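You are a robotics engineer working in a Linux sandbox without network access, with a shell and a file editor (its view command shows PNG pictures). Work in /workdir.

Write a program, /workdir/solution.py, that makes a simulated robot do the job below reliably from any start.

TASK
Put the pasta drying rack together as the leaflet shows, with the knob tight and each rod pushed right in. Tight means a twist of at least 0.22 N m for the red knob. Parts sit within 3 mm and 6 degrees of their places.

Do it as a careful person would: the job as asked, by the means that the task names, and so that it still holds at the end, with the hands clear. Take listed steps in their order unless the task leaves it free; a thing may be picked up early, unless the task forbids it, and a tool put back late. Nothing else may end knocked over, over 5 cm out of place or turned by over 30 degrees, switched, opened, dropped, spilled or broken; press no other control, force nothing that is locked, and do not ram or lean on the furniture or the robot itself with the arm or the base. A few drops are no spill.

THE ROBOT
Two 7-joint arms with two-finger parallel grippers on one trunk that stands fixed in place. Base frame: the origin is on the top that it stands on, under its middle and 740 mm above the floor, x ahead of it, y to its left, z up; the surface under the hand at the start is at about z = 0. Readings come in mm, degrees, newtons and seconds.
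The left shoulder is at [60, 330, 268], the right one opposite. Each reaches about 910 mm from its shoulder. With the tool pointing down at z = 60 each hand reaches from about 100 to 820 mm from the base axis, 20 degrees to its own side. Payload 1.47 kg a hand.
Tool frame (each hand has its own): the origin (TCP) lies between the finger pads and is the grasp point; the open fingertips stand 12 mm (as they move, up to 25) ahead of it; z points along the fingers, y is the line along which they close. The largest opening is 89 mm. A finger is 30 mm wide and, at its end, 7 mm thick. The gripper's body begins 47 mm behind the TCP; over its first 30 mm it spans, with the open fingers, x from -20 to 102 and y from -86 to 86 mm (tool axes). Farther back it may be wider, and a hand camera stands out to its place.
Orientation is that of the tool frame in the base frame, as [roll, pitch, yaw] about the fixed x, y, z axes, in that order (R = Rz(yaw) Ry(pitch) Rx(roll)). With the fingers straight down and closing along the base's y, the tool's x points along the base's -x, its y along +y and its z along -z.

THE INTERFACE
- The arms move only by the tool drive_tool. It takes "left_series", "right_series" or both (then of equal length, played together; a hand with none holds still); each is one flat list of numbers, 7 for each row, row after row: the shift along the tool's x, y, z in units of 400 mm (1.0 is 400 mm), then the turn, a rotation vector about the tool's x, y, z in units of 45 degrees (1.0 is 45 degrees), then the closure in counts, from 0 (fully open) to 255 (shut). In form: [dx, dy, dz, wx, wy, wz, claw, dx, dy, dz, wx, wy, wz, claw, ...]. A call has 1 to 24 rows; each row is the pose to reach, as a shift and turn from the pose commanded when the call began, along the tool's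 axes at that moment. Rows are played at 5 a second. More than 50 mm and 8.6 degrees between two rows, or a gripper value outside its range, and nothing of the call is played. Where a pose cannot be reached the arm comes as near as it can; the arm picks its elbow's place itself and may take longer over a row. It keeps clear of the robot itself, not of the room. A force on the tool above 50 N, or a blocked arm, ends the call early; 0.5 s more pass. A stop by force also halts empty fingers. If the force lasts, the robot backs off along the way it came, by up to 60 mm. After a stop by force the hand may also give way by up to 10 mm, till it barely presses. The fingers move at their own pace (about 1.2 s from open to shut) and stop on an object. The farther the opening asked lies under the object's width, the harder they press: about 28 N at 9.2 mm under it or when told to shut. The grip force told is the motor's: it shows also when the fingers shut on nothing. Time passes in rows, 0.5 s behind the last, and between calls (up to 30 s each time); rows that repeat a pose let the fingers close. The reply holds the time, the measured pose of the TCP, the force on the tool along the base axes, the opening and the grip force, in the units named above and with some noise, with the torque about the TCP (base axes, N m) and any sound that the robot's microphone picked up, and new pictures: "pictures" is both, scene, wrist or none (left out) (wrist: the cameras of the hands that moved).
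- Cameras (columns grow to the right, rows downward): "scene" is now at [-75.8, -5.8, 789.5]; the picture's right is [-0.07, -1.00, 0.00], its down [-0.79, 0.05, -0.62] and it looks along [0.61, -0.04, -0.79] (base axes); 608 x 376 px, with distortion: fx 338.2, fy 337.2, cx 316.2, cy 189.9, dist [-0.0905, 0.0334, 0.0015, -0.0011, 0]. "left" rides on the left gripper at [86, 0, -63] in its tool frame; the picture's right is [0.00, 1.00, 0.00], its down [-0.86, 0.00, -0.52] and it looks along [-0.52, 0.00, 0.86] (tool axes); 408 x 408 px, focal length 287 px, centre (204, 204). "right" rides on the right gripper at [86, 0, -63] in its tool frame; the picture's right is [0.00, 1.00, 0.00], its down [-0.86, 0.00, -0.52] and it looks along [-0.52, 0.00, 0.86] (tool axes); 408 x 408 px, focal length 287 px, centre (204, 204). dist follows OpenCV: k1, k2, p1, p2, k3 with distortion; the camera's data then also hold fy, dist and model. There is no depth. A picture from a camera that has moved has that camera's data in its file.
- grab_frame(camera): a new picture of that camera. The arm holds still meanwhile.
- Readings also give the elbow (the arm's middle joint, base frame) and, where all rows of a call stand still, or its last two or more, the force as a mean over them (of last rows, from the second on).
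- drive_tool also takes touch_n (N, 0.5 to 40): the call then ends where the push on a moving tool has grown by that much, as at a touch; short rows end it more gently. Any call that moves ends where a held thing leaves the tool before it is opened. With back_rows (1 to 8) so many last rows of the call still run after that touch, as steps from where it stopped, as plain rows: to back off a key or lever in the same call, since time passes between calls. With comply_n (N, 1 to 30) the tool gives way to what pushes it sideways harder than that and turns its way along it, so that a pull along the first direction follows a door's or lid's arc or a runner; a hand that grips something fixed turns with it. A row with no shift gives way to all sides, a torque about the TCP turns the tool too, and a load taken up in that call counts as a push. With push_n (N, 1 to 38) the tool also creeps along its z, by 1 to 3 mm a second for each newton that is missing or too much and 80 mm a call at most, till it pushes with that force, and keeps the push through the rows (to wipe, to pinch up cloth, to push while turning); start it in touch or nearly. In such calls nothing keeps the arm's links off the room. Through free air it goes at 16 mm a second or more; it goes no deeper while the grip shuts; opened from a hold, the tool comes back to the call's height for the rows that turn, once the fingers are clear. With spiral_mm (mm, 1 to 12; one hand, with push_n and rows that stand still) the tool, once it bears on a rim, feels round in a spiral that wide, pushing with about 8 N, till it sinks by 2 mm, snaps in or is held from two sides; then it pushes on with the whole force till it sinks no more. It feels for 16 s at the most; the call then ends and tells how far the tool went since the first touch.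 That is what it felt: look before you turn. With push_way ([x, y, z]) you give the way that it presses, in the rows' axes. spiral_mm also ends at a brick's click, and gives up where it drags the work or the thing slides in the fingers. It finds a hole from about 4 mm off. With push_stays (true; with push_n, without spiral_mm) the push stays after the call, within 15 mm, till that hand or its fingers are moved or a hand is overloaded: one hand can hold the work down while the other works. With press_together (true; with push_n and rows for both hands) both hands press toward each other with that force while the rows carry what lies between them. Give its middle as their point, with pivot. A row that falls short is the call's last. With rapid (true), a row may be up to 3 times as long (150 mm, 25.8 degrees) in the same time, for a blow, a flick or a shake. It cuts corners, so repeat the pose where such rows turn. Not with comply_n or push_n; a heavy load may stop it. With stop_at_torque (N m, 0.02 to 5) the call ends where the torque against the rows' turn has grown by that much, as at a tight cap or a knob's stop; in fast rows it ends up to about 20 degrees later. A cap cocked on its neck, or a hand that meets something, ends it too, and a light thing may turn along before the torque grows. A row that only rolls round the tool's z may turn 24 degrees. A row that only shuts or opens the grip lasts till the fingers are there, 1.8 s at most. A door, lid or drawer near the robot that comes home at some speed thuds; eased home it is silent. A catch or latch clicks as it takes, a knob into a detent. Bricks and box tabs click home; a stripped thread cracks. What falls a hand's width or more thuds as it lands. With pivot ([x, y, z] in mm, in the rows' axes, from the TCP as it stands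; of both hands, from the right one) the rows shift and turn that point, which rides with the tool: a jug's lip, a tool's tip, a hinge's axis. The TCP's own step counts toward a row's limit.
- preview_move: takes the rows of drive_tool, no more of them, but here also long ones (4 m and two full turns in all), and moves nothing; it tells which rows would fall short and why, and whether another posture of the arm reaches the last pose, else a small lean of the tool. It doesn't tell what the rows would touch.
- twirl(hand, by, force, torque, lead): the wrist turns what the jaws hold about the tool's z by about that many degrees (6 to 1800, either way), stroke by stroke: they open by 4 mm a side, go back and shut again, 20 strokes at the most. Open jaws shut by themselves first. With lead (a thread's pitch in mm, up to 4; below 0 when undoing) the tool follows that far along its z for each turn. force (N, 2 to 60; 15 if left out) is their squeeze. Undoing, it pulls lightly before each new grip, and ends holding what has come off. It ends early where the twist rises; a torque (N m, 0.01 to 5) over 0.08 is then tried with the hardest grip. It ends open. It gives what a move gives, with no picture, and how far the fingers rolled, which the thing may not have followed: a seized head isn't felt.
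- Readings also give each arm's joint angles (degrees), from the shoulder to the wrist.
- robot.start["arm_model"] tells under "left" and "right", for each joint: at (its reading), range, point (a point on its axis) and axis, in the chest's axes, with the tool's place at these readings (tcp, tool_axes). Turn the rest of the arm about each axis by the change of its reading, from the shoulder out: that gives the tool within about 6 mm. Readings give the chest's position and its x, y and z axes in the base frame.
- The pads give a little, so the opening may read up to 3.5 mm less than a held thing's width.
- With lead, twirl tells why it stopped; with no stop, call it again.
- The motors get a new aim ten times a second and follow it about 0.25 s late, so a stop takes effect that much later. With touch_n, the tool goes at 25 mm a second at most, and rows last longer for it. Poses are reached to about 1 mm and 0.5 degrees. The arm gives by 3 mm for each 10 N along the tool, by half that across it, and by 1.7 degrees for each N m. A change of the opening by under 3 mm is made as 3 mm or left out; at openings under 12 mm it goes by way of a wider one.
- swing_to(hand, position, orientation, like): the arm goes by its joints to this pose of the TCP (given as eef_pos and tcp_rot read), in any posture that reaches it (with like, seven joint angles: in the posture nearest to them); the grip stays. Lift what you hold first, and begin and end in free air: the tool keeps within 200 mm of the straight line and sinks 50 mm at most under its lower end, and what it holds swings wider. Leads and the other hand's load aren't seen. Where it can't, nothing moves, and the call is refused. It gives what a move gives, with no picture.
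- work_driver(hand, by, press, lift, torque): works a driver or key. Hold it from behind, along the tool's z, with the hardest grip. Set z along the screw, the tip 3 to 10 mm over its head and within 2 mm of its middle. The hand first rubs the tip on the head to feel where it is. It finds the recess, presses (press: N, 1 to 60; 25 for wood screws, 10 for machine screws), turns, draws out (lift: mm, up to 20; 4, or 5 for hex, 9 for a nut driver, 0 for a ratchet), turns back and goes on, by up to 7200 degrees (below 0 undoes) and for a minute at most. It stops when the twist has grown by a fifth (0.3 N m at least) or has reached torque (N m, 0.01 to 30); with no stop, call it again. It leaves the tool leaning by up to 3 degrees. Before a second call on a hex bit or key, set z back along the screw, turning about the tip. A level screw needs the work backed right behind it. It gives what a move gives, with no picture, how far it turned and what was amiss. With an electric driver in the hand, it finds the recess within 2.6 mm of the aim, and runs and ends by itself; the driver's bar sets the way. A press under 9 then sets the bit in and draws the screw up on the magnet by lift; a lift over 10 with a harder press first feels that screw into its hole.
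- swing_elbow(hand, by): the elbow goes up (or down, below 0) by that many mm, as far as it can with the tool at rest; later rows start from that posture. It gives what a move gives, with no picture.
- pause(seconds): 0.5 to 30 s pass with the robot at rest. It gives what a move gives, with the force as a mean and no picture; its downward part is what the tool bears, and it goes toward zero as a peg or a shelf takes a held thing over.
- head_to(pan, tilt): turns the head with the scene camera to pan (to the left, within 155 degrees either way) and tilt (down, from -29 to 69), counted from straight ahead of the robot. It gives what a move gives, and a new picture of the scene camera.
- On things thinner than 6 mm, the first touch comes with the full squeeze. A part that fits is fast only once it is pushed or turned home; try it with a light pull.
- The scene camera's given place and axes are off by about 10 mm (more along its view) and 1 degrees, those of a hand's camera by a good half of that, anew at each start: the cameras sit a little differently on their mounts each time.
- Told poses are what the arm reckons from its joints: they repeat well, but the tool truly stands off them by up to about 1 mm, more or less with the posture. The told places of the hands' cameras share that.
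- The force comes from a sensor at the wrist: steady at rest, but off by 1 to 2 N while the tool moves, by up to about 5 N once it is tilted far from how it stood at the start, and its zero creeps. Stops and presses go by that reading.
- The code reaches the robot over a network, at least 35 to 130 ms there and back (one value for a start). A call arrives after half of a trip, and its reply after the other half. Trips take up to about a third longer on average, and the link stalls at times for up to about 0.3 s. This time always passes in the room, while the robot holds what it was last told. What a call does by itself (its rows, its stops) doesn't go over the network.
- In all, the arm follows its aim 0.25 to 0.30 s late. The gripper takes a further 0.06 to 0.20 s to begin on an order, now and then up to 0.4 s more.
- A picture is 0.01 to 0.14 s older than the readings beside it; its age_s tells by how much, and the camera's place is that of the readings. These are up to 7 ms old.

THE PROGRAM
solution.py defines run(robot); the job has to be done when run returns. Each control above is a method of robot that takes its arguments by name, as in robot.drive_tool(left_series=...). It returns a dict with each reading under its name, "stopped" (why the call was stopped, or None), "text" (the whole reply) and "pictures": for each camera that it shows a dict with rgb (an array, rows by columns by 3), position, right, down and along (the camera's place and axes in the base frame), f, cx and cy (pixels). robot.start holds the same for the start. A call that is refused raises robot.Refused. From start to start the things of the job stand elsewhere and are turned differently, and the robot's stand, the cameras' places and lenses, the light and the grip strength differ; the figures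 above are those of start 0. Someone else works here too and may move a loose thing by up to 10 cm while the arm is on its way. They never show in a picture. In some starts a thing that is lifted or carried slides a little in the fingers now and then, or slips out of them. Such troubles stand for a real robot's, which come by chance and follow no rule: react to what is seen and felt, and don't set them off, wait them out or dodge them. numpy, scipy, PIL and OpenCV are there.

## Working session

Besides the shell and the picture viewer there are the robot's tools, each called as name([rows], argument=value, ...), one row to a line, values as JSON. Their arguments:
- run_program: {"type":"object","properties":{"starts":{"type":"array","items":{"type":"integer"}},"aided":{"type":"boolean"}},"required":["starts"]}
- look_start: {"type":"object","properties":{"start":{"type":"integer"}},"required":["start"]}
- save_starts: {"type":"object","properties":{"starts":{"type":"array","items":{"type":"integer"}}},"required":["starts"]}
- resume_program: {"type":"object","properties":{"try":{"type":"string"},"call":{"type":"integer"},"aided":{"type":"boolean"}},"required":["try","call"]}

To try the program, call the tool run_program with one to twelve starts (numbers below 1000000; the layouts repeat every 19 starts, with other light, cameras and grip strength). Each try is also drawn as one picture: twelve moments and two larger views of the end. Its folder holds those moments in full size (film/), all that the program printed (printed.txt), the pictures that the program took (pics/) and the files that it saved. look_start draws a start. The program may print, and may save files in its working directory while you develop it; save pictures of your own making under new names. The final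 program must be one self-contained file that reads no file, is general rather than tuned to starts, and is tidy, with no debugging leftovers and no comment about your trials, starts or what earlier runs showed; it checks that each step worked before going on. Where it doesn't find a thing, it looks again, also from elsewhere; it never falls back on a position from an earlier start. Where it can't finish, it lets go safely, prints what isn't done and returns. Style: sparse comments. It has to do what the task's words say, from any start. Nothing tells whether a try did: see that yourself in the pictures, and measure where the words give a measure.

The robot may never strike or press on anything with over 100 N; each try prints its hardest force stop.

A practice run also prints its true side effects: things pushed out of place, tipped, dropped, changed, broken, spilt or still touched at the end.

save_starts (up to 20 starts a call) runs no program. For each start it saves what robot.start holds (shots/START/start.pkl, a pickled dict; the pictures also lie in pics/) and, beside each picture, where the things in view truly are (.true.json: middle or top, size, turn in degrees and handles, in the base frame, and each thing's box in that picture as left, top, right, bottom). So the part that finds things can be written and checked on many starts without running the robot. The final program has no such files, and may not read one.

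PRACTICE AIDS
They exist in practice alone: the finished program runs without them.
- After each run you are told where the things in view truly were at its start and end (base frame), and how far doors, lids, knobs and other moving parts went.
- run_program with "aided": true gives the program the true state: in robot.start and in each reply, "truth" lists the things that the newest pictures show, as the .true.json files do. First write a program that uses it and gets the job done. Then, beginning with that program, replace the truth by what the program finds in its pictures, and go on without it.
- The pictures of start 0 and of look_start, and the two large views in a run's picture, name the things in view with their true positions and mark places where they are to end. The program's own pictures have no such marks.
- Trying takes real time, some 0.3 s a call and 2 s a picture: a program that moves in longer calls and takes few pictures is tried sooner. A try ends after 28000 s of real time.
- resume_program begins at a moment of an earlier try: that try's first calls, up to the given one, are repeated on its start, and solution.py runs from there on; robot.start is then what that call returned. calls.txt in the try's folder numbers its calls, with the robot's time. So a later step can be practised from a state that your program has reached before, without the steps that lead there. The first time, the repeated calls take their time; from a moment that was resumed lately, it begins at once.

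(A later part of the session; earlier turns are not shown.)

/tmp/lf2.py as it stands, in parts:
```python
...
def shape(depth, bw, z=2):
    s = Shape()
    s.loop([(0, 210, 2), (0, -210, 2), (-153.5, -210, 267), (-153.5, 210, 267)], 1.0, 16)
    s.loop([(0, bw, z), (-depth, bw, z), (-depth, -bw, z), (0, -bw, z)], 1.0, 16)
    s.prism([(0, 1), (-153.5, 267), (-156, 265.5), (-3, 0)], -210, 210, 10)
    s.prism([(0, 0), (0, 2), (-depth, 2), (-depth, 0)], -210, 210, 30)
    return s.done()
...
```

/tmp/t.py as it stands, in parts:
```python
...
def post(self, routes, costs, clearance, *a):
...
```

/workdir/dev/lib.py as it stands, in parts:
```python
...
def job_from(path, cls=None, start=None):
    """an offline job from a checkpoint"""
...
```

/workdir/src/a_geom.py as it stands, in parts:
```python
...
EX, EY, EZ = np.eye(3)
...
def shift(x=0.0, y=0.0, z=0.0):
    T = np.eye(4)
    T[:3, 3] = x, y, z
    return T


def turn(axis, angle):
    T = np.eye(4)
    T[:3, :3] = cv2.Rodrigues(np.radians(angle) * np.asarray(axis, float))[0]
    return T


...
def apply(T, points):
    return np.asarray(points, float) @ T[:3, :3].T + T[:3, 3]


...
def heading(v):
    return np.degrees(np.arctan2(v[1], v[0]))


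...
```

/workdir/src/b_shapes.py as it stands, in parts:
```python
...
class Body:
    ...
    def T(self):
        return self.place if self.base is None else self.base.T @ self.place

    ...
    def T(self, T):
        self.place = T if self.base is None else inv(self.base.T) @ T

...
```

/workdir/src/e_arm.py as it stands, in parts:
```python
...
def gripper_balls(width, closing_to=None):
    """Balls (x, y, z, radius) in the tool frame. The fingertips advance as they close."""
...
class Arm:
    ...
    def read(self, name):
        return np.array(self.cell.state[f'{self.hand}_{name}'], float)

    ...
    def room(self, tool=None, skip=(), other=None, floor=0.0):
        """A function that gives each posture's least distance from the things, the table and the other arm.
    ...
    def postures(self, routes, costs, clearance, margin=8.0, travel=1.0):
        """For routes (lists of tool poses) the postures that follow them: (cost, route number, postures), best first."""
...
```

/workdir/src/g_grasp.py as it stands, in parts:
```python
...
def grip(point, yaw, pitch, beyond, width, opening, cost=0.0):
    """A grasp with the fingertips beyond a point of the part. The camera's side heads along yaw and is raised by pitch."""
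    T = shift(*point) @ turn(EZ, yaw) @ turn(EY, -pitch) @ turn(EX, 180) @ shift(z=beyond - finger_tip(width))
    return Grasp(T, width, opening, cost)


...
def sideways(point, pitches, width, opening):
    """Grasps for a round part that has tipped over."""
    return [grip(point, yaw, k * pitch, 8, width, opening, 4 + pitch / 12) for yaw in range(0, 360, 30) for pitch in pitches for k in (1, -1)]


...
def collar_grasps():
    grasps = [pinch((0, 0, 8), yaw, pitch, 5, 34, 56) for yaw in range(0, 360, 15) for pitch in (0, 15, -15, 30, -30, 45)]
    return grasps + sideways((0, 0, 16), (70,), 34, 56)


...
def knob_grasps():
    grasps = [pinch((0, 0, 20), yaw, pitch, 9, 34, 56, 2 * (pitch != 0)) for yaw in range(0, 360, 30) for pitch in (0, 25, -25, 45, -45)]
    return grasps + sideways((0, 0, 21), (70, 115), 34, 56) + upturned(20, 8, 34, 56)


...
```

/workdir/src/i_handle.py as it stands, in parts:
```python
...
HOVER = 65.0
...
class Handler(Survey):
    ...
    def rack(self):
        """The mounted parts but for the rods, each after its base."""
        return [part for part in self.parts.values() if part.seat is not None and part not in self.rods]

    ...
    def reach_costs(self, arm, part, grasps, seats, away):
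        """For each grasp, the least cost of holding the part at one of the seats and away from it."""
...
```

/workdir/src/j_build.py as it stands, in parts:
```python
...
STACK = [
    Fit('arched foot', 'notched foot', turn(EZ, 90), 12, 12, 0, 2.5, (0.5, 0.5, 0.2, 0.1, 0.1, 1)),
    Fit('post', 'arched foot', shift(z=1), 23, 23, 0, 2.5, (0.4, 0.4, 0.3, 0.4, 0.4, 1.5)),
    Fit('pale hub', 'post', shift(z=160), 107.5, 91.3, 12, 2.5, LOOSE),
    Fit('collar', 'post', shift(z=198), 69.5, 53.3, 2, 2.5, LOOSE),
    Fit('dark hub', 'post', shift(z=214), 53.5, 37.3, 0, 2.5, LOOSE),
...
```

View /tmp/s.png

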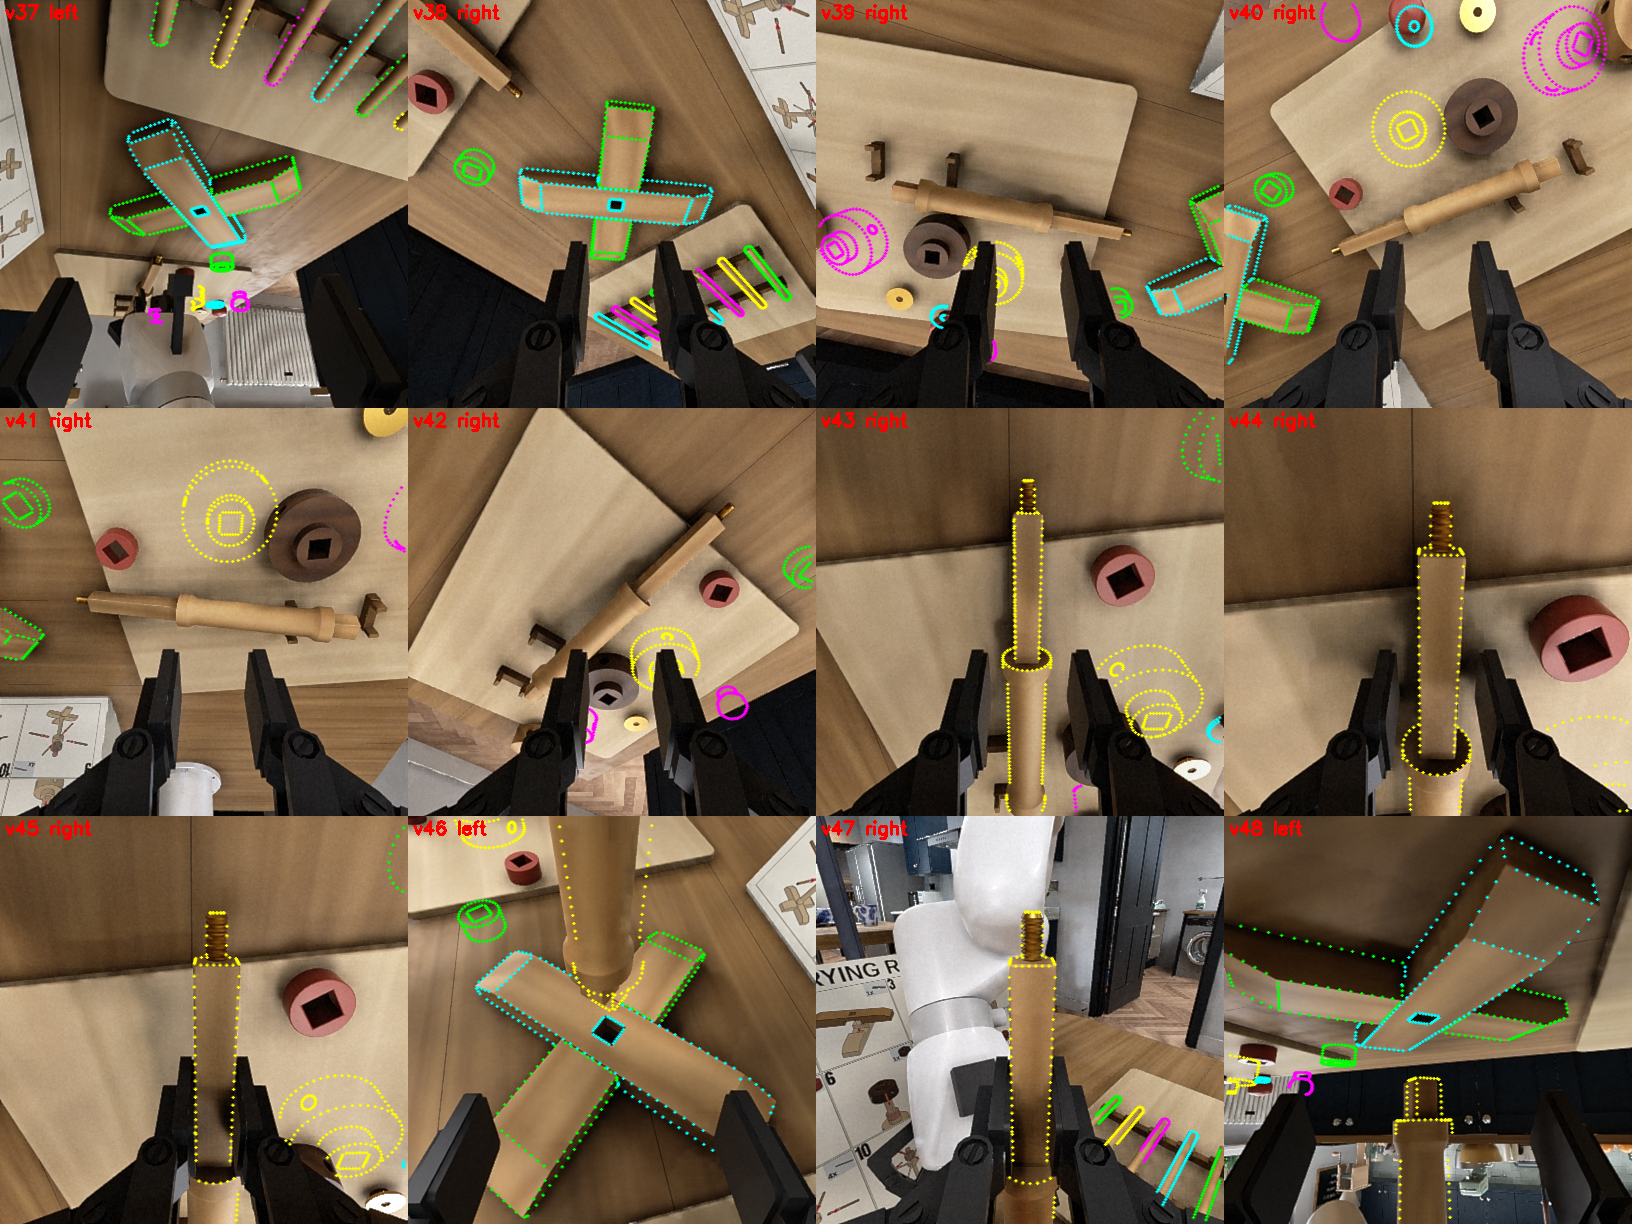

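```bash
cd /workdir/dev; cat slips.py; OMP_NUM_THREADS=1 python3 slips.py '05[0-9]_*' '060_*' '04[0-9]_*' 2>&1 | cut -c1-170 | tail -70
```

```text
"""where and how parts slipped out"""
import re, glob, sys, numpy as np
np.set_printoptions(precision=0, suppress=True)
for d in sorted(sum((glob.glob(f'/workdir/runs/{p}') for p in sys.argv[1:]), [])):
    try: t = open(d + '/log.txt').read(); notes = open(d + '/notes.txt').read()
    except OSError: continue
    if 'DROPPING' in notes: continue
    blocks = re.split(r'\n(?=\d+ [a-z_]+ \{)', t)
    for i, b in enumerate(blocks):
        m = re.search(r'\((left|right) hand\): the held thing left', b)
        if not m: continue
        h = m.group(1); n = int(b.split()[0])
        def pos(b):
            m = re.search(h + r'_eef_pos: (\[.*\])', b); return np.array(eval(m.group(1))) if m else None
        prev = [x for x in blocks[:i] if pos(x) is not None]
        what = re.search(rf'\[{n} v\d+\] MISHAP Failed\(.the (.*?) is not', notes); what = what.group(1) if what else '?'
        f = [l for l in notes[notes.find(f'[{n} v'):].split('\n') if f'find {what} at' in l][:9]; f = next((l for l in f if not l.endswith(' 0.00')), None)
        goal = re.search(r"'position': (\[.*?\])", b)
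        print(d[-11:], n, f'{what:12}', b.split()[1][:5], 'from', pos(prev[-1]), 'at', pos(b), 'goal', np.array(eval(goal.group(1))) if goal else '', 'found', re.search(r'\d\.\d\d (\[.*?\])', f[f.index('] ', 20):]).group(1) if f else None)
043_start58 139 pale hub     drive from [ 539. -393.   63.] at [ 538. -393.  102.] goal  found [ 543.29 -391.14   10.9 ]
043_start59 125 pale hub     drive from [ 554. -384.  104.] at [ 554. -384.  102.] goal  found [ 556.76 -386.97   10.1 ]
043_start59 183 collar       swing from [ 656. -388.  197.] at [510.   2. 320.] goal [474.  34. 337.] found [673.05 173.44   0.18]
043_start59 649 rod 7        swing from [313.  42. 242.] at [354. 157. 280.] goal [349. 303. 330.] found [370.98 108.92  11.11]
043_start63 234 knob         swing from [ 666. -257.   86.] at [ 658. -213.  114.] goal [476.  33. 344.] found None
047_start69 130 pale hub     drive from [ 601. -450.  100.] at [ 543. -324.  116.] goal  found [ 561.13 -369.68    9.78]
047_start69 219 dark hub     drive from [ 553. -276.  102.] at [ 459. -134.  117.] goal  found [ 460.27 -131.32    8.94]
048_start77 256 knob         drive from [ 660. -194.   86.] at [ 660. -194.   86.] goal  found [ 661.44 -193.22    9.43]
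048_start78 632 rod 8        drive from [391. 294.  44.] at [390. 294.  79.] goal  found [388.07 318.3   26.28]
048_start79 184 dark hub     drive from [ 554. -274.  102.] at [ 553. -274.  101.] goal  found [ 553.49 -275.75    8.48]
048_start85 124 pale hub     drive from [ 558. -402.   62.] at [ 559. -401.  102.] goal  found [ 558.75 -398.44   10.43]
49_start108 194 dark hub     drive from [ 726. -228.  100.] at [ 616. -137.  116.] goal  found [ 657.07 -171.27    9.39]
049_start87 253 dark hub     swing from [480. -36. 277.] at [496.  20. 313.] goal [473. 135. 360.] found [492.28  -6.46   9.81]
049_start87 605 rod 6        drive from [440. 402.  44.] at [439. 402.  84.] goal  found [446.64 429.58  28.87]
56_start101 476 rod 4        drive from [518. 335.  47.] at [518. 335.  87.] goal  found [518.84 326.91  27.65]
56_start102 160 collar       drive from [ 669. -420.   76.] at [ 492. -124.  115.] goal  found [ 510.71 -144.83    8.46]
56_start102 657 rod 8        swing from [604. 391. 282.] at [642. 259. 280.] goal [630.  55. 241.] found [596.08 295.05  27.54]
56_start103 58 arched foot  swing from [ 386. -368.   93.] at [ 429. -341.  143.] goal [ 430. -341.  143.] found [ 400.76 -306.18    9.39]
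58_start112 156 collar       drive from [ 662. -147.   77.] at [ 486. -140.   92.] goal  found [ 485.33 -142.29    8.31]
58_start112 271 knob         drive from [ 655. -274.   85.] at [ 551. -193.   96.] goal  found [ 555.47 -116.16   -0.25]
58_start114 123 pale hub     drive from [ 553. -456.   98.] at [ 526. -348.  112.] goal  found [ 536.56 -384.4     9.99]
58_start114 180 collar       drive from [ 639. -405.   37.] at [ 639. -405.   77.] goal  found [ 632.93 -408.69    9.06]
58_start117 457 rod 4        swing from [474. 248. 101.] at [677. 282. 186.] goal [708. 293. 215.] found [574.27 338.83  38.41]
59_start123 196 dark hub     drive from [ 553. -275.  102.] at [ 521. -215.  109.] goal  found [ 543.37 -256.66    9.18]
59_start125 517 rod 5        swing from [468. 322.  98.] at [486. 301. 201.] goal [482. 294. 244.] found [521.51 295.03  15.69]
59_start125 583 rod 6        drive from [441. 434.  43.] at [441. 434.  83.] goal  found [441.34 404.53  27.  ]
59_start165 203 dark hub     drive from [ 728. -228.  103.] at [ 616. -132.  119.] goal  found [ 617.39 -127.15    9.34]
59_start165 307 knob         drive from [ 754. -138.   88.] at [ 646. -126.   98.] goal  found [ 532.87 -210.17   44.22]
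060_start19 40 notched foot drive from [510.  78.  27.] at [510.  78.  68.] goal  found [545.11  59.07   0.03]
060_start19 77 ?            swing from [ 390. -160.   94.] at [ 390. -160.   94.] goal [400. 420. 398.] found None
060_start19 376 collar       swing from [ 485. -125.  117.] at [492. -91. 166.] goal [456.  -8. 313.] found [482.97 -45.19  15.78]
060_start36 39 notched foot drive from [480. -37.  28.] at [481. -37.  69.] goal  found [523.04 -33.26   0.12]
060_start36 94 arched foot  drive from [ 399. -419.   82.] at [ 392. -285.   97.] goal  found [ 393.43 -265.97   10.29]
060_start40 41 notched foot swing from [505.  74.  68.] at [444.  66.  74.] goal [444.  67.  73.] found [477.    37.68   0.02]
```

```bash
cd /workdir; sed -n 1,400p src/c_vision.py | grep -n "^def \|^class \|    def " ; sed -n '/^def locate/,/^def /p;/^def floor_at/,$p' src/c_vision.py; sed -n '/^def job_from/,$p' dev/lib.py
```

```text
6:class Sight:
9:    def __init__(self, lens, camera, hand, tools, screens, balls):
16:    def project(self, points, camera=None):
28:    def hidden(self, points, bodies, eye):
34:        def crossed(centre, radius):
47:    def edges(self, body, scenery, camera=None):
66:    def sharpness(self, body, scenery, spot):
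76:class View(Sight):
79:    def __init__(self, picture, *where):
93:    def nearest_edges(self, uv, tangents, reach):
114:    def match(self, body, scenery, reach, camera=None):
128:    def tint(self, body, scenery):
146:def hinge_of(body, T):
151:def swung(T, d, hinge):
155:def twist_rows(slopes, arms, R):
160:def support(views, body, scenery, cameras=None):
172:def fit(views, doubts, scenery, slacks=None, reaches=(4, 3, 2, 2), priors=None, mounts=None, starts=None):
191:    def cameras():
243:def hunt(views, body, doubt, scenery, tries=3000, keep=4, riders=()):
257:    def rate(moves, blur):
269:    def distinct(moves, scores, n):
287:def locate(views, body, doubt, scenery, slacks=None, tries=3000):
298:class Ground:
301:    def __init__(self, views, area, cell, scenery=(), trays=()):
317:    def level(self, z):
333:    def scan(self, shape, rest, period, keep):
361:def floor_at(points, trays):
def locate(views, body, doubt, scenery, slacks=None, tries=3000):
    """Searches the body's doubt and leaves it at the best fitting pose. Returns the share of its edges found."""
    prior, results = body.T, []
    for start in [prior] + hunt(views, body, doubt, scenery, tries):
        body.T = start
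        score = fit(views, {body: doubt}, scenery, slacks, (3, 2, 2), {body: prior})[body].share
        results.append((score, body.T))
    score, body.T = max(results, key=lambda r: r[0])
    return score


class Ground:
    """The views' edges laid flat on a grid at any height over table and trays, to search for shapes."""

    def __init__(self, views, area, cell, scenery=(), trays=()):
        self.cell, self.levels = cell, {}
        spans = [np.arange(low, high, cell) for low, high in zip(np.min(area, 0)[:2], np.max(area, 0)[:2])]
        self.points = np.dstack([*np.meshgrid(*spans, indexing='ij'), np.zeros((len(spans[0]), len(spans[1])))])
        self.points[..., 2] = floor_at(self.points, trays)
        coarse = self.points[::4, ::4] + 20 * EZ
        self.views = []
        for view in views:
            free = view.project(coarse)[1]
            free[free] = ~view.hidden(coarse[free], scenery, view.camera[:3, 3])
            free = cv2.resize(cv2.erode(free.astype(np.uint8), np.ones((3, 3))), self.points.shape[1::-1])
            if free.sum() > 50:
                i, j = np.nonzero(free)
                window = np.s_[i.min():i.max() + 2, j.min():j.max() + 2]
                self.views.append((view, window, free[window]))

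    def level(self, z):
        if z not in self.levels:
            total, count = np.zeros(self.points.shape[:2] + (2,)), np.full(self.points.shape[:2], 1e-9)
            for view, window, free in self.views:
                uv, inside = view.project(self.points[window] + z * EZ)
                grain = cv2.remap(view.grain, uv.astype(np.float32), None, cv2.INTER_LINEAR)
                angle = np.arctan2(grain[..., 1], grain[..., 0]) / 2
                normal = np.dstack([np.cos(angle), np.sin(angle)])
                dx, dy = np.gradient(view.project(self.points[window] * [1, 1, 0] + z * EZ)[0], axis=(0, 1))
                angle = 2 * np.arctan2((normal * dy).sum(2), (normal * dx).sum(2))
                weight = inside * free * np.abs(dx[..., 0] * dy[..., 1] - dx[..., 1] * dy[..., 0])
                total[window] += np.dstack([np.cos(angle), np.sin(angle)]) * (weight * np.linalg.norm(grain, axis=2))[..., None]
                count[window] += weight
            self.levels[z] = cv2.GaussianBlur((total / count[..., None]).astype(np.float32), (0, 0), 0.8)
        return self.levels[z]

    def scan(self, shape, rest, period, keep):
        """The best places for the shape lying as in rest, turned about the vertical: (score, pose)."""
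        eye = apply(inv(rest), [0, 0, 3000])
        points, ways, weights, numbers = shape.samples(eye)
        seen = ~shape.hides(points, eye)
        points, ways = apply(rest, points), ways @ rest[:3, :3].T
        seen &= (weights > 0.55) & (np.abs(ways[:, 2]) < 0.6)
        points, ways, numbers = points[seen], ways[seen], numbers[seen]
        weights = np.bincount(numbers)[numbers] ** -0.3
        heights = np.round(points[:, 2] / 5) * 5
        pad = int(np.linalg.norm(points[:, :2], axis=1).max() / self.cell) + 2
        m, n = self.points.shape[:2]
        best, best_yaw = np.full((m, n), -1.0, np.float32), np.zeros((m, n))
        layers = {z: np.pad(self.level(z), ((pad, pad), (pad, pad), (0, 0))).transpose(2, 0, 1).copy() for z in set(heights)}
        for yaw in np.linspace(0, period, max(1, int(np.radians(period) * pad / 1.6)), False):
            cells = np.round(apply(turn(EZ, yaw), points)[:, :2] / self.cell).astype(int) + pad
            angle = 2 * (np.arctan2(ways[:, 1], ways[:, 0]) + np.radians(yaw + 90))
            score = np.zeros((m, n), np.float32)
            for (i, j), z, a, w in zip(cells, heights, angle, weights / weights.sum()):
                for layer, factor in zip(layers[z], (np.cos(a), np.sin(a))):
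                    cv2.scaleAdd(layer[i:i + m, j:j + n], w * factor, score, score)
            best_yaw[score > best] = yaw
            best = np.maximum(best, score)
        i, j = np.nonzero(best >= cv2.dilate(best, np.ones((9, 9))))
        order = np.argsort(-best[i, j])[:keep]
        return [(best[a, b], upright(*self.points[a, b], best_yaw[a, b]) @ rest) for a, b in zip(i[order], j[order])]


def floor_at(points, trays):
def floor_at(points, trays):
    """The height of the table or tray under these points."""
    z = np.zeros(np.shape(points)[:-1])
    for tray in trays:
        z = np.where((np.abs(apply(inv(tray.T), points)[..., :2]) < TRAY_HALF).all(-1), TRAY_Z, z)
    return z
def job_from(path, cls=None, start=None):
    """an offline job from a checkpoint"""
    ns = globals()
    if 'restore' not in ns:
        src = open('/workdir/dev/rec.py').read()
        exec(src[src.index('_PROPS ='):src.index('class _Enough')], ns); ns['_calls'] = [0]
    d = pickle.load(open(path, 'rb'))
    n = int(path.split('start')[-1].split('/')[0].split('_')[0]) % 19
    return restore(cls or Builder, FakeRobot({**shot(n), **d['state']}), d)
```

```bash
cd /workdir/dev; ls ../runs/060_start19/cp_m*; cat > t_col2.py <<'E'
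from lib import *
job = job_from('/workdir/runs/060_start19/cp_m391.pkl')
p = job.parts['collar']; post = job.parts['post']
print(p.T[:3,3], p.T[:3,2], apply(p.T, p.shape.middle), post.T[:3,3], heading(job.rack[0].T[:3,0]), p in job.bodies)
step = STACK[3]; base = job.parts[step.base]
seats = [shift(z=step.drop) @ base.T @ step.seat @ t for t in p.twins]
def feas(grasps):
    for arm in job.arms.values():
        for kind in dict.fromkeys((g.opening, g.width) for g in grasps):
            picks = [(g, p.T @ flip) for g in grasps for flip in p.flips]
            picks = [(g, T) for g, T in picks if (g.opening, g.width) == kind and (T @ g.T)[2, 2] < -0.3]
            if not picks: continue
            routes = [[T @ g.T @ shift(z=-HOVER), T @ g.T, shift(z=40) @ T @ g.T] for g, T in picks]
            options = arm.postures(routes, [g.cost for g, _ in picks], arm.room(gripper_balls(*kind), [p], []), 1.0, 0.5)
            ks = list(dict.fromkeys(k for _, k, _ in options))
            later = job.reach_costs(arm, p, [picks[k][0] for k in ks[:40]], seats, (step.clear + 40 - step.drop) * EZ) if ks else []
            print(arm.hand, kind, len(picks), 'feasible', len(ks), 'seatable', np.isfinite(later).sum())
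            for k, l in list(zip(ks, later))[:3]: print('    ', (picks[k][1] @ picks[k][0].T)[:3, 2], picks[k][0].T[:3, 2], l)
job.dither = 0
feas(p.grasps)
print('more'); feas(sideways((0, 0, 16), (45, 70, 100), 34, 44))
print('faces'); feas([grip((0,0,8), 0, 0, 0, 16, 30)._replace(T=shift(z=8) @ turn(EZ, a) @ turn(EX, 90) @ shift(z=-8) ) for a in range(0,360,15)])
E
OMP_NUM_THREADS=1 python3 t_col2.py; grep -n "def collar_shape" -A12 ../src/b_shapes.py; grep -n "def finger_tip" -A4 ../src/*.py
```

```text
../runs/060_start19/cp_m158.pkl
../runs/060_start19/cp_m283.pkl
../runs/060_start19/cp_m312.pkl
../runs/060_start19/cp_m376.pkl
../runs/060_start19/cp_m391.pkl
../runs/060_start19/cp_m395.pkl
../runs/060_start19/cp_m399.pkl
../runs/060_start19/cp_m40.pkl
../runs/060_start19/cp_m403.pkl
../runs/060_start19/cp_m407.pkl
../runs/060_start19/cp_m411.pkl
../runs/060_start19/cp_m77.pkl
../runs/060_start19/cp_m82.pkl
[482.81 -45.23  16.55] [ 0.41  0.91 -0.  ] [486.08 -37.94  16.42] [479.94  35.12   1.16] 135.09670757647012 True
left (56, 34) 62 feasible 0 seatable 0
right (56, 34) 62 feasible 0 seatable 0
more
left (44, 34) 48 feasible 0 seatable 0
right (44, 34) 48 feasible 0 seatable 0
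faces
left (30, 16) 18 feasible 0 seatable 0
right (30, 16) 18 feasible 0 seatable 0
179:def collar_shape():
180-    s = Shape()
181-    s.ring(16.9, shift(), 0.5)
182-    s.ring(16.9, shift(z=COLLAR_H))
183-    s.square(8.3, COLLAR_H)
184-    s.square(8.3, 0)
185-    s.drum(16.9, 0, COLLAR_H)
186-    return s.done()
187-
188-
189-def washer_shape():
190-    s = Shape()
191-    for z in (0, WASHER_H):
../src/b_shapes.py:252:def finger_tip(width):
../src/b_shapes.py-253-    """How far the fingertips stand ahead of the TCP at this opening."""
../src/b_shapes.py-254-    return float(np.interp(width, [0, 19, 37, 54, 72, 89], [24.6, 25.2, 24.7, 22.5, 18.6, 12.7]))
../src/b_shapes.py-255-
../src/b_shapes.py-256-
```

```bash
cd /workdir/dev; cat >> t_col2.py <<'E'
print([b.name for b in job.bodies])
things = [b for b in job.bodies if b is not p]
trees = [cKDTree(apply(b.T, b.shape.skin)) for b in things]
def tool_room(T, kind):
    B = gripper_balls(*kind); c = apply(T, B[:, :3])
    d = np.array([t.query(c)[0] - B[:, 3] for t in trees] + [c[:, 2] - B[:, 3]])
    i, k = np.unravel_index(d.argmin(), d.shape); return d.min(), (things[i].name if i < len(things) else 'floor'), B[k]
res = []
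for g in sideways((0, 0, 16), (30, 45, 55, 70, 100), 34, 44):
    for f in p.flips:
        T = p.T @ f @ g.T
        if T[2, 2] < -0.3: res.append((*tool_room(T, (44, 34)), T[:3, 2], T[:3, 0], T[:3, 1]))
for r in sorted(res, key=lambda r: -r[0])[:8]: print(r)
E
OMP_NUM_THREADS=1 python3 t_col2.py | tail -9
```

```text
['leaflet', 'tray', 'tray', 'rails', 'rod 1', 'rod 2', 'rod 3', 'rod 4', 'rod 5', 'rod 6', 'rod 7', 'rod 8', 'dark hub', 'washer', 'knob', 'cradle', 'pedestal', 'notched foot', 'arched foot', 'post', 'pale hub', 'collar']
(np.float64(0.07494376924289625), 'floor', array([-11.  , -25.5 ,  20.28,   4.5 ]), array([-0.31, -0.05, -0.95]), array([-0.36, -0.92,  0.17]), array([-0.88,  0.4 ,  0.27]))
(np.float64(0.07494376924289625), 'floor', array([11.  , 25.5 , 20.28,  4.5 ]), array([-0.31, -0.05, -0.95]), array([ 0.36,  0.92, -0.17]), array([ 0.88, -0.4 , -0.27]))
(np.float64(-1.4944836301128177), 'arched foot', array([-7.5 , 29.  ,  3.78,  8.  ]), array([ 0.36,  0.21, -0.91]), array([-0.31, -0.89, -0.33]), array([-0.88,  0.4 , -0.25]))
(np.float64(-1.5181287759499007), 'floor', array([-11.  ,  25.5 ,  20.28,   4.5 ]), array([-0.09,  0.41, -0.91]), array([0.47, 0.82, 0.33]), array([ 0.88, -0.4 , -0.27]))
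(np.float64(-1.5181287759499043), 'floor', array([ 11.  , -25.5 ,  20.28,   4.5 ]), array([-0.09,  0.41, -0.91]), array([-0.47, -0.82, -0.33]), array([-0.88,  0.4 ,  0.27]))
(np.float64(-3.2341546606754257), 'floor', array([11.  , 25.5 , 20.28,  4.5 ]), array([ 0.42,  0.44, -0.79]), array([-0.21, -0.81, -0.55]), array([-0.88,  0.4 , -0.25]))
(np.float64(-3.2341546606754363), 'floor', array([-11.  , -25.5 ,  20.28,   4.5 ]), array([ 0.42,  0.44, -0.79]), array([0.21, 0.81, 0.55]), array([ 0.88, -0.4 ,  0.25]))
(np.float64(-3.5711283083301524), 'floor', array([-11.  ,  25.5 ,  20.28,   4.5 ]), array([ 0.04,  0.61, -0.79]), array([0.48, 0.68, 0.55]), array([ 0.88, -0.4 , -0.27]))
```

```bash
cd /workdir/dev; python3 - <<'E'
import re
p='/workdir/src/g_grasp.py'; s=open(p).read()
s=s.replace('''    return [grip(point, yaw, k * pitch, 8, width, opening, 4 + pitch / 12) for yaw in range(0, 360, 30) for pitch in pitches for k in (1, -1)]
''','''    return [grip(point, yaw, k * pitch, width / 8, width, opening, 4 + pitch / 12)
            for yaw in range(0, 360, 15) for pitch in pitches for k in (1, -1)]
''')
s=s.replace("return grasps + sideways((0, 0, 16), (70,), 34, 56)","return grasps + sideways((0, 0, 14), (70, 50), 34, 46)")
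s=s.replace("sideways((0, 0, 21), (70, 115), 34, 56)","sideways((0, 0, 21), (70, 115), 34, 48)")
open(p,'w').write(s)
E
sed -i '/^print(.more/,$d' t_col2.py; OMP_NUM_THREADS=1 python3 t_col2.py; grep -n "def knob_shape" -A16 ../src/b_shapes.py;  grep -n "def hub_shape" -A22 ../src/b_shapes.py
```

```text
[482.81 -45.23  16.55] [ 0.41  0.91 -0.  ] [486.08 -37.94  16.42] [479.94  35.12   1.16] 135.09670757647012 True
left (56, 34) 46 feasible 0 seatable 0
left (46, 34) 72 feasible 4 seatable 4
     [ 0.26  0.59 -0.77] [ 0.74  0.2  -0.64] 0.9195319441182387
     [ 0.13  0.31 -0.94] [ 0.91  0.24 -0.34] 1.2580633876501388
     [-0.09  0.41 -0.91] [ 0.94  0.   -0.34] 1.1066514468990016
right (56, 34) 46 feasible 0 seatable 0
right (46, 34) 72 feasible 4 seatable 4
     [ 0.26  0.59 -0.77] [ 0.74  0.2  -0.64] 1.652053168912765
     [ 0.13  0.31 -0.94] [ 0.91  0.24 -0.34] 2.1753690470807223
     [-0.09  0.41 -0.91] [ 0.94  0.   -0.34] 1.1108644042404847
198:def knob_shape():
199-    s = Shape()
200-    s.ring(11.2, shift(), 1.0, 24)
201-    s.drum(11, 0, 7)
202-    s.drum(10, 6, 11, 0)
203-    s.rounded(KNOB_HEAD, 48)
204-    return s.done()
205-
206-
207-def rod_shape():
208-    s = Shape()
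209-    s.rounded([(3.5, -ROD_HALF), (5, 2.5 - ROD_HALF), (5, ROD_HALF - 2.5), (3.5, ROD_HALF)], 80)
210-    return s.done()
211-
212-
213-def row_shape():
214-    """The eight rods side by side on their two rails."""
166:def hub_shape(first_bore):
167-    s = Shape()
168-    s.ring(HUB_R, shift(), 0.4, 48)
169-    s.ring(HUB_R, shift(z=25.9), 1.0, 48)
170-    s.ring(17, shift(z=25.9), 0.3)
171-    s.ring(17, shift(z=HUB_H))
172-    s.square(8.15, HUB_H)
173-    s.drum(HUB_R, 0, 25.9)
174-    s.drum(17, 25, HUB_H)
175-    s.mouths = [turn(EZ, first_bore + 90 * k) @ shift(HUB_R, 0, BORE_Z) @ turn(EY, 90) for k in range(4)]
176-    return s.done()
177-
178-
179-def collar_shape():
180-    s = Shape()
181-    s.ring(16.9, shift(), 0.5)
182-    s.ring(16.9, shift(z=COLLAR_H))
183-    s.square(8.3, COLLAR_H)
184-    s.square(8.3, 0)
185-    s.drum(16.9, 0, COLLAR_H)
186-    return s.done()
187-
188-
```

```bash
cd /workdir; sed -n '/^def support/,/^def fit/p' src/c_vision.py; sed -n '/^class Body/,$p' src/b_shapes.py; sed -n '/^def tray_shape/,/^def /p' src/b_shapes.py; cat dev/t_flip.py; cat dev/dry.py | head -70
```

```text
def support(views, body, scenery, cameras=None):
    """The share of the body's visible edges that the pictures show, and how much edge is visible."""
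    found = total = 0.0
    for k, view in enumerate(views):
        seen = view.match(body, scenery, 2, None if cameras is None else cameras[k])
        if seen:
            _, offsets, clear, weights, _, _ = seen
            found += (weights * clear * np.exp(-offsets ** 2)).sum()
            total += weights.sum()
    return Support(found / (total + 4), total)


def fit(views, doubts, scenery, slacks=None, reaches=(4, 3, 2, 2), priors=None, mounts=None, starts=None):
class Body:
    """A thing: T is its pose in the base frame, or in the tool frame of the hand that holds it.

    Once mounted, it moves with its `base`, in whose frame it stands at `place` and belongs at `seat`,
    and its play is about its `pivot`."""

    def __init__(self, name, shape, T=None):
        self.name, self.shape, self.place, self.pivot = name, shape, T, np.eye(4)
        self.hand = self.base = self.seat = None

    @property
    def T(self):
        return self.place if self.base is None else self.base.T @ self.place

    @T.setter
    def T(self, T):
        self.place = T if self.base is None else inv(self.base.T) @ T

    def at(self, tools):
        return self.T if self.hand is None else tools[self.hand] @ self.T

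    def mount(self, base, seat, pivot=np.eye(4)):
        T, self.base, self.seat, self.pivot = self.T, base, seat, pivot
        self.T = T


def tray_shape():
    s = Shape()
    x, y = TRAY_HALF
    for k in (1, -1):
        s.line((k * x, 12 - y, TRAY_Z), (k * x, y - 12, TRAY_Z), 1.0, 12)
        s.line((12 - x, k * y, TRAY_Z), (x - 12, k * y, TRAY_Z), 1.0, 12)
    s.prism([(-x, 0), (x, 0), (x, TRAY_Z), (-x, TRAY_Z)], -y, y, 8)
    return s.done()


def props_shape(places, half_width, half_length, height):
from dry import *
import dry as D
_b = lib.begin
def begin(job, name):
    _b(job, name)
    part = job.parts.get(name[12:])
    if part and part.name in ('pale hub', 'dark hub', 'knob') and not hasattr(part, 'flipped'):
        part.flipped = True; m = apply(part.T, part.shape.middle); part.origin = part.T
        rng = np.random.default_rng(job.layout)
        for _ in range(50):
            p = m + [*rng.normal(size=2) * 50, 0] + (job.rack[0].T[:3, 3] - m) * 0.25
            if min(np.linalg.norm(apply(b.T, b.shape.skin)[:, :2] - p[:2], axis=1).min() for b in job.bodies if b is not part and b not in job.trays) > 50: break
        part.T = upright(*p[:2], floor_at(p, job.trays), rng.uniform(0, 360)) @ resting(part.shape, turn(EY, 180))[0]
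    if name.startswith('tighten'): raise Failed('enough')
lib.begin = begin
lib.note = lambda *a: print('  ', *a, f'cpu {time.process_time():.0f}', flush=True) if a[0].startswith(('take knob', 'take pale', 'take dark', ' put down')) else None
D.VERB = None
for arg in sys.argv[1:]:
    job = dry(int(arg), 4 if os.path.exists(f'/tmp/dry/start{arg}/cp_04.pkl') else 1); job.layout += 100
    try: job.build()
    except Failed as e: print(arg, e, 'rss', __import__("resource").getrusage(0).ru_maxrss >> 10)
"""kinematic dry run with stubbed vision: dry.py layouts..."""
from lib import *
import lib, inspect as _i, traceback
VERB = os.environ.get("V"); lib._pk = pickle
STAT = []
def laden(s, arm, like):
    if not arm.load: return
    q = np.linspace(arm.q, like, 12); P = arm.chain.tcp(q)[:, :3] @ arm.load.T @ [*arm.load.shape.middle, 1]
    ds = np.linalg.norm(np.diff(P, axis=0), axis=1); d = s.job.to_edge(P[1:])
    STAT.append((ds.sum(), ds @ np.minimum(np.exp(-d / (20 + 0.3 * P[1:, 2])), 1), P[:, 2].max(), d.min(), np.abs(arm.q - like).max()))
    if VERB: print('      laden', arm.load.name, P[0].round(), P[-1].round(), np.round(STAT[-1]))
if os.environ.get('OLD'):
    def tidy(self, way, clear):
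        short = way[:1]
        while len(way) > 1:
            way = way[next(k for k in range(len(way) - 1, 0, -1) if k == 1 or clear(way[0], way[k])):]
            short.append(way[0])
        return short
    def toll(self, way):
        places = self.chain.tcp(np.linspace(way[:-1], way[1:], 8, axis=1).reshape(-1, 7))[:, :3, 3]
        return np.linalg.norm(np.diff(places, axis=0), axis=1) @ places[1:, 2] / 60000
    Arm.tidy, Arm.toll = tidy, toll
class Dry:
    class Refused(Exception): pass
    def __init__(s, job): s.job = job; s.n = 0; s.swing = 0
    def setq(s, arm, q):
        T = arm.chain.tcp(q)[0]; st = s.job.state
        st[f'{arm.hand}_joint angles'] = list(q); st[f'{arm.hand}_eef_pos'] = T[:3, 3]; st[f'{arm.hand}_tcp_rot'] = Rotation.from_matrix(T[:3, :3]).as_euler('xyz', degrees=True)
    def swing_to(s, hand, position, orientation, like):
        s.n += 1; arm = s.job.arms[hand]; s.swing += np.abs(arm.q - like).max(); laden(s, arm, np.array(like)); s.setq(arm, np.array(like)); return {'stopped': None}
    def drive_tool(s, touch_n=None, **k):
        s.n += 1; fr = {f.function: f.frame.f_locals for f in _i.stack(0)}; stopped = None
        for hand, arm in s.job.arms.items():
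            if f'{hand}_series' not in k: continue
            rows = np.reshape(k[f'{hand}_series'], (-1, 7)); T0, q = arm.T, arm.q
            assert len(rows) <= 24
            d = np.diff(np.r_[np.zeros((1, 7)), rows], axis=0); assert np.linalg.norm(d[:, :3], axis=1).max() * 400 <= 50 and np.linalg.norm(d[:, 3:6], axis=1).max() * 45 <= 8.6
            if touch_n and 'slide_both' in fr: rows = rows[:int(len(rows) * 0.55)]; stopped = 'touch'
            elif touch_n == 4 and 'insert' in fr and 'sinks' in fr: rows = rows[:int(len(rows) * 0.55)]; stopped = 'touch'
            elif touch_n == 3 and 'put_down' in fr: rows = rows[:int(len(rows) * 0.67)]; stopped = 'touch'
            for r in rows:
                q, ok = arm.chain.solve(T0 @ nudge(np.eye(4), np.r_[r[:3] * 400, r[3:6] * 45]), q); q = q[0]
                if not ok[0]: print('   short in', list(fr)[3:8]); break
            s.setq(arm, q); w = OPEN * (1 - rows[-1, 6] / 255)
            if rows[-1, 6] == 255:
                w = fr['take']['grasp'].width if 'take' in fr and 'goal' in fr['take'] else fr['take_hold']['hold'].width if 'hold' in fr.get('take_hold', {}) else 0 if 'press_home' in fr else arm.width
            s.job.state[f'{hand}_width'] = w
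        return {'stopped': stopped}
    def twirl(s, **k): return {'stopped': 'rose to the torque'}
lib.locate = lambda *a, **k: 0.8
lib.fit = lambda views, doubts, *a, **k: {b: Support(0.8, 50) for b in doubts}
lib.support = lambda *a: Support(0.8, 50)
import types
Cell.look = lambda self, hand: types.SimpleNamespace(camera=np.eye(4))
lib.hunt = lambda views, body, *a, **k: [body.T]
KEEP = ('take', ' watch', 'site', ' carried') if not os.environ.get('ALL') else ('',)
lib.note = lambda *a: print('  ', *a) if VERB and a[0].startswith(KEEP) else None
def begin(job, name):
    if VERB: print('==', name, job.robot.n, f'{time.process_time():.0f}')
    job.now = name
    if not job.dither:
        lib._calls[0] = job.robot.n; os.makedirs(f'/tmp/dry/start{job.layout}', exist_ok=True); os.chdir(f'/tmp/dry/start{job.layout}'); lib.checkpoint(job, f'{len(job.done):02d}')
def mishap_note(job):
    e = sys.exc_info()[1]; print('   MISHAP', job.now, repr(e), ' < '.join(f.name for f in traceback.extract_tb(e.__traceback__)[::-1]), flush=True)
lib.begin, lib.mishap_note = begin, mishap_note
lib.pressed = lib.true_rods = lambda *a: None
Builder.find_again = lambda self, part: self.add(part)
def dry(i, step=1):
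    job = job_from(f'/workdir/dev/cache/start{i}/cp_01.pkl' if step == 1 else f'/tmp/dry/start{i}/cp_{step:02d}.pkl'); job.robot = Dry(job); job.layout = i
    for a in job.arms.values(): job.robot.setq(a, a.q)
```

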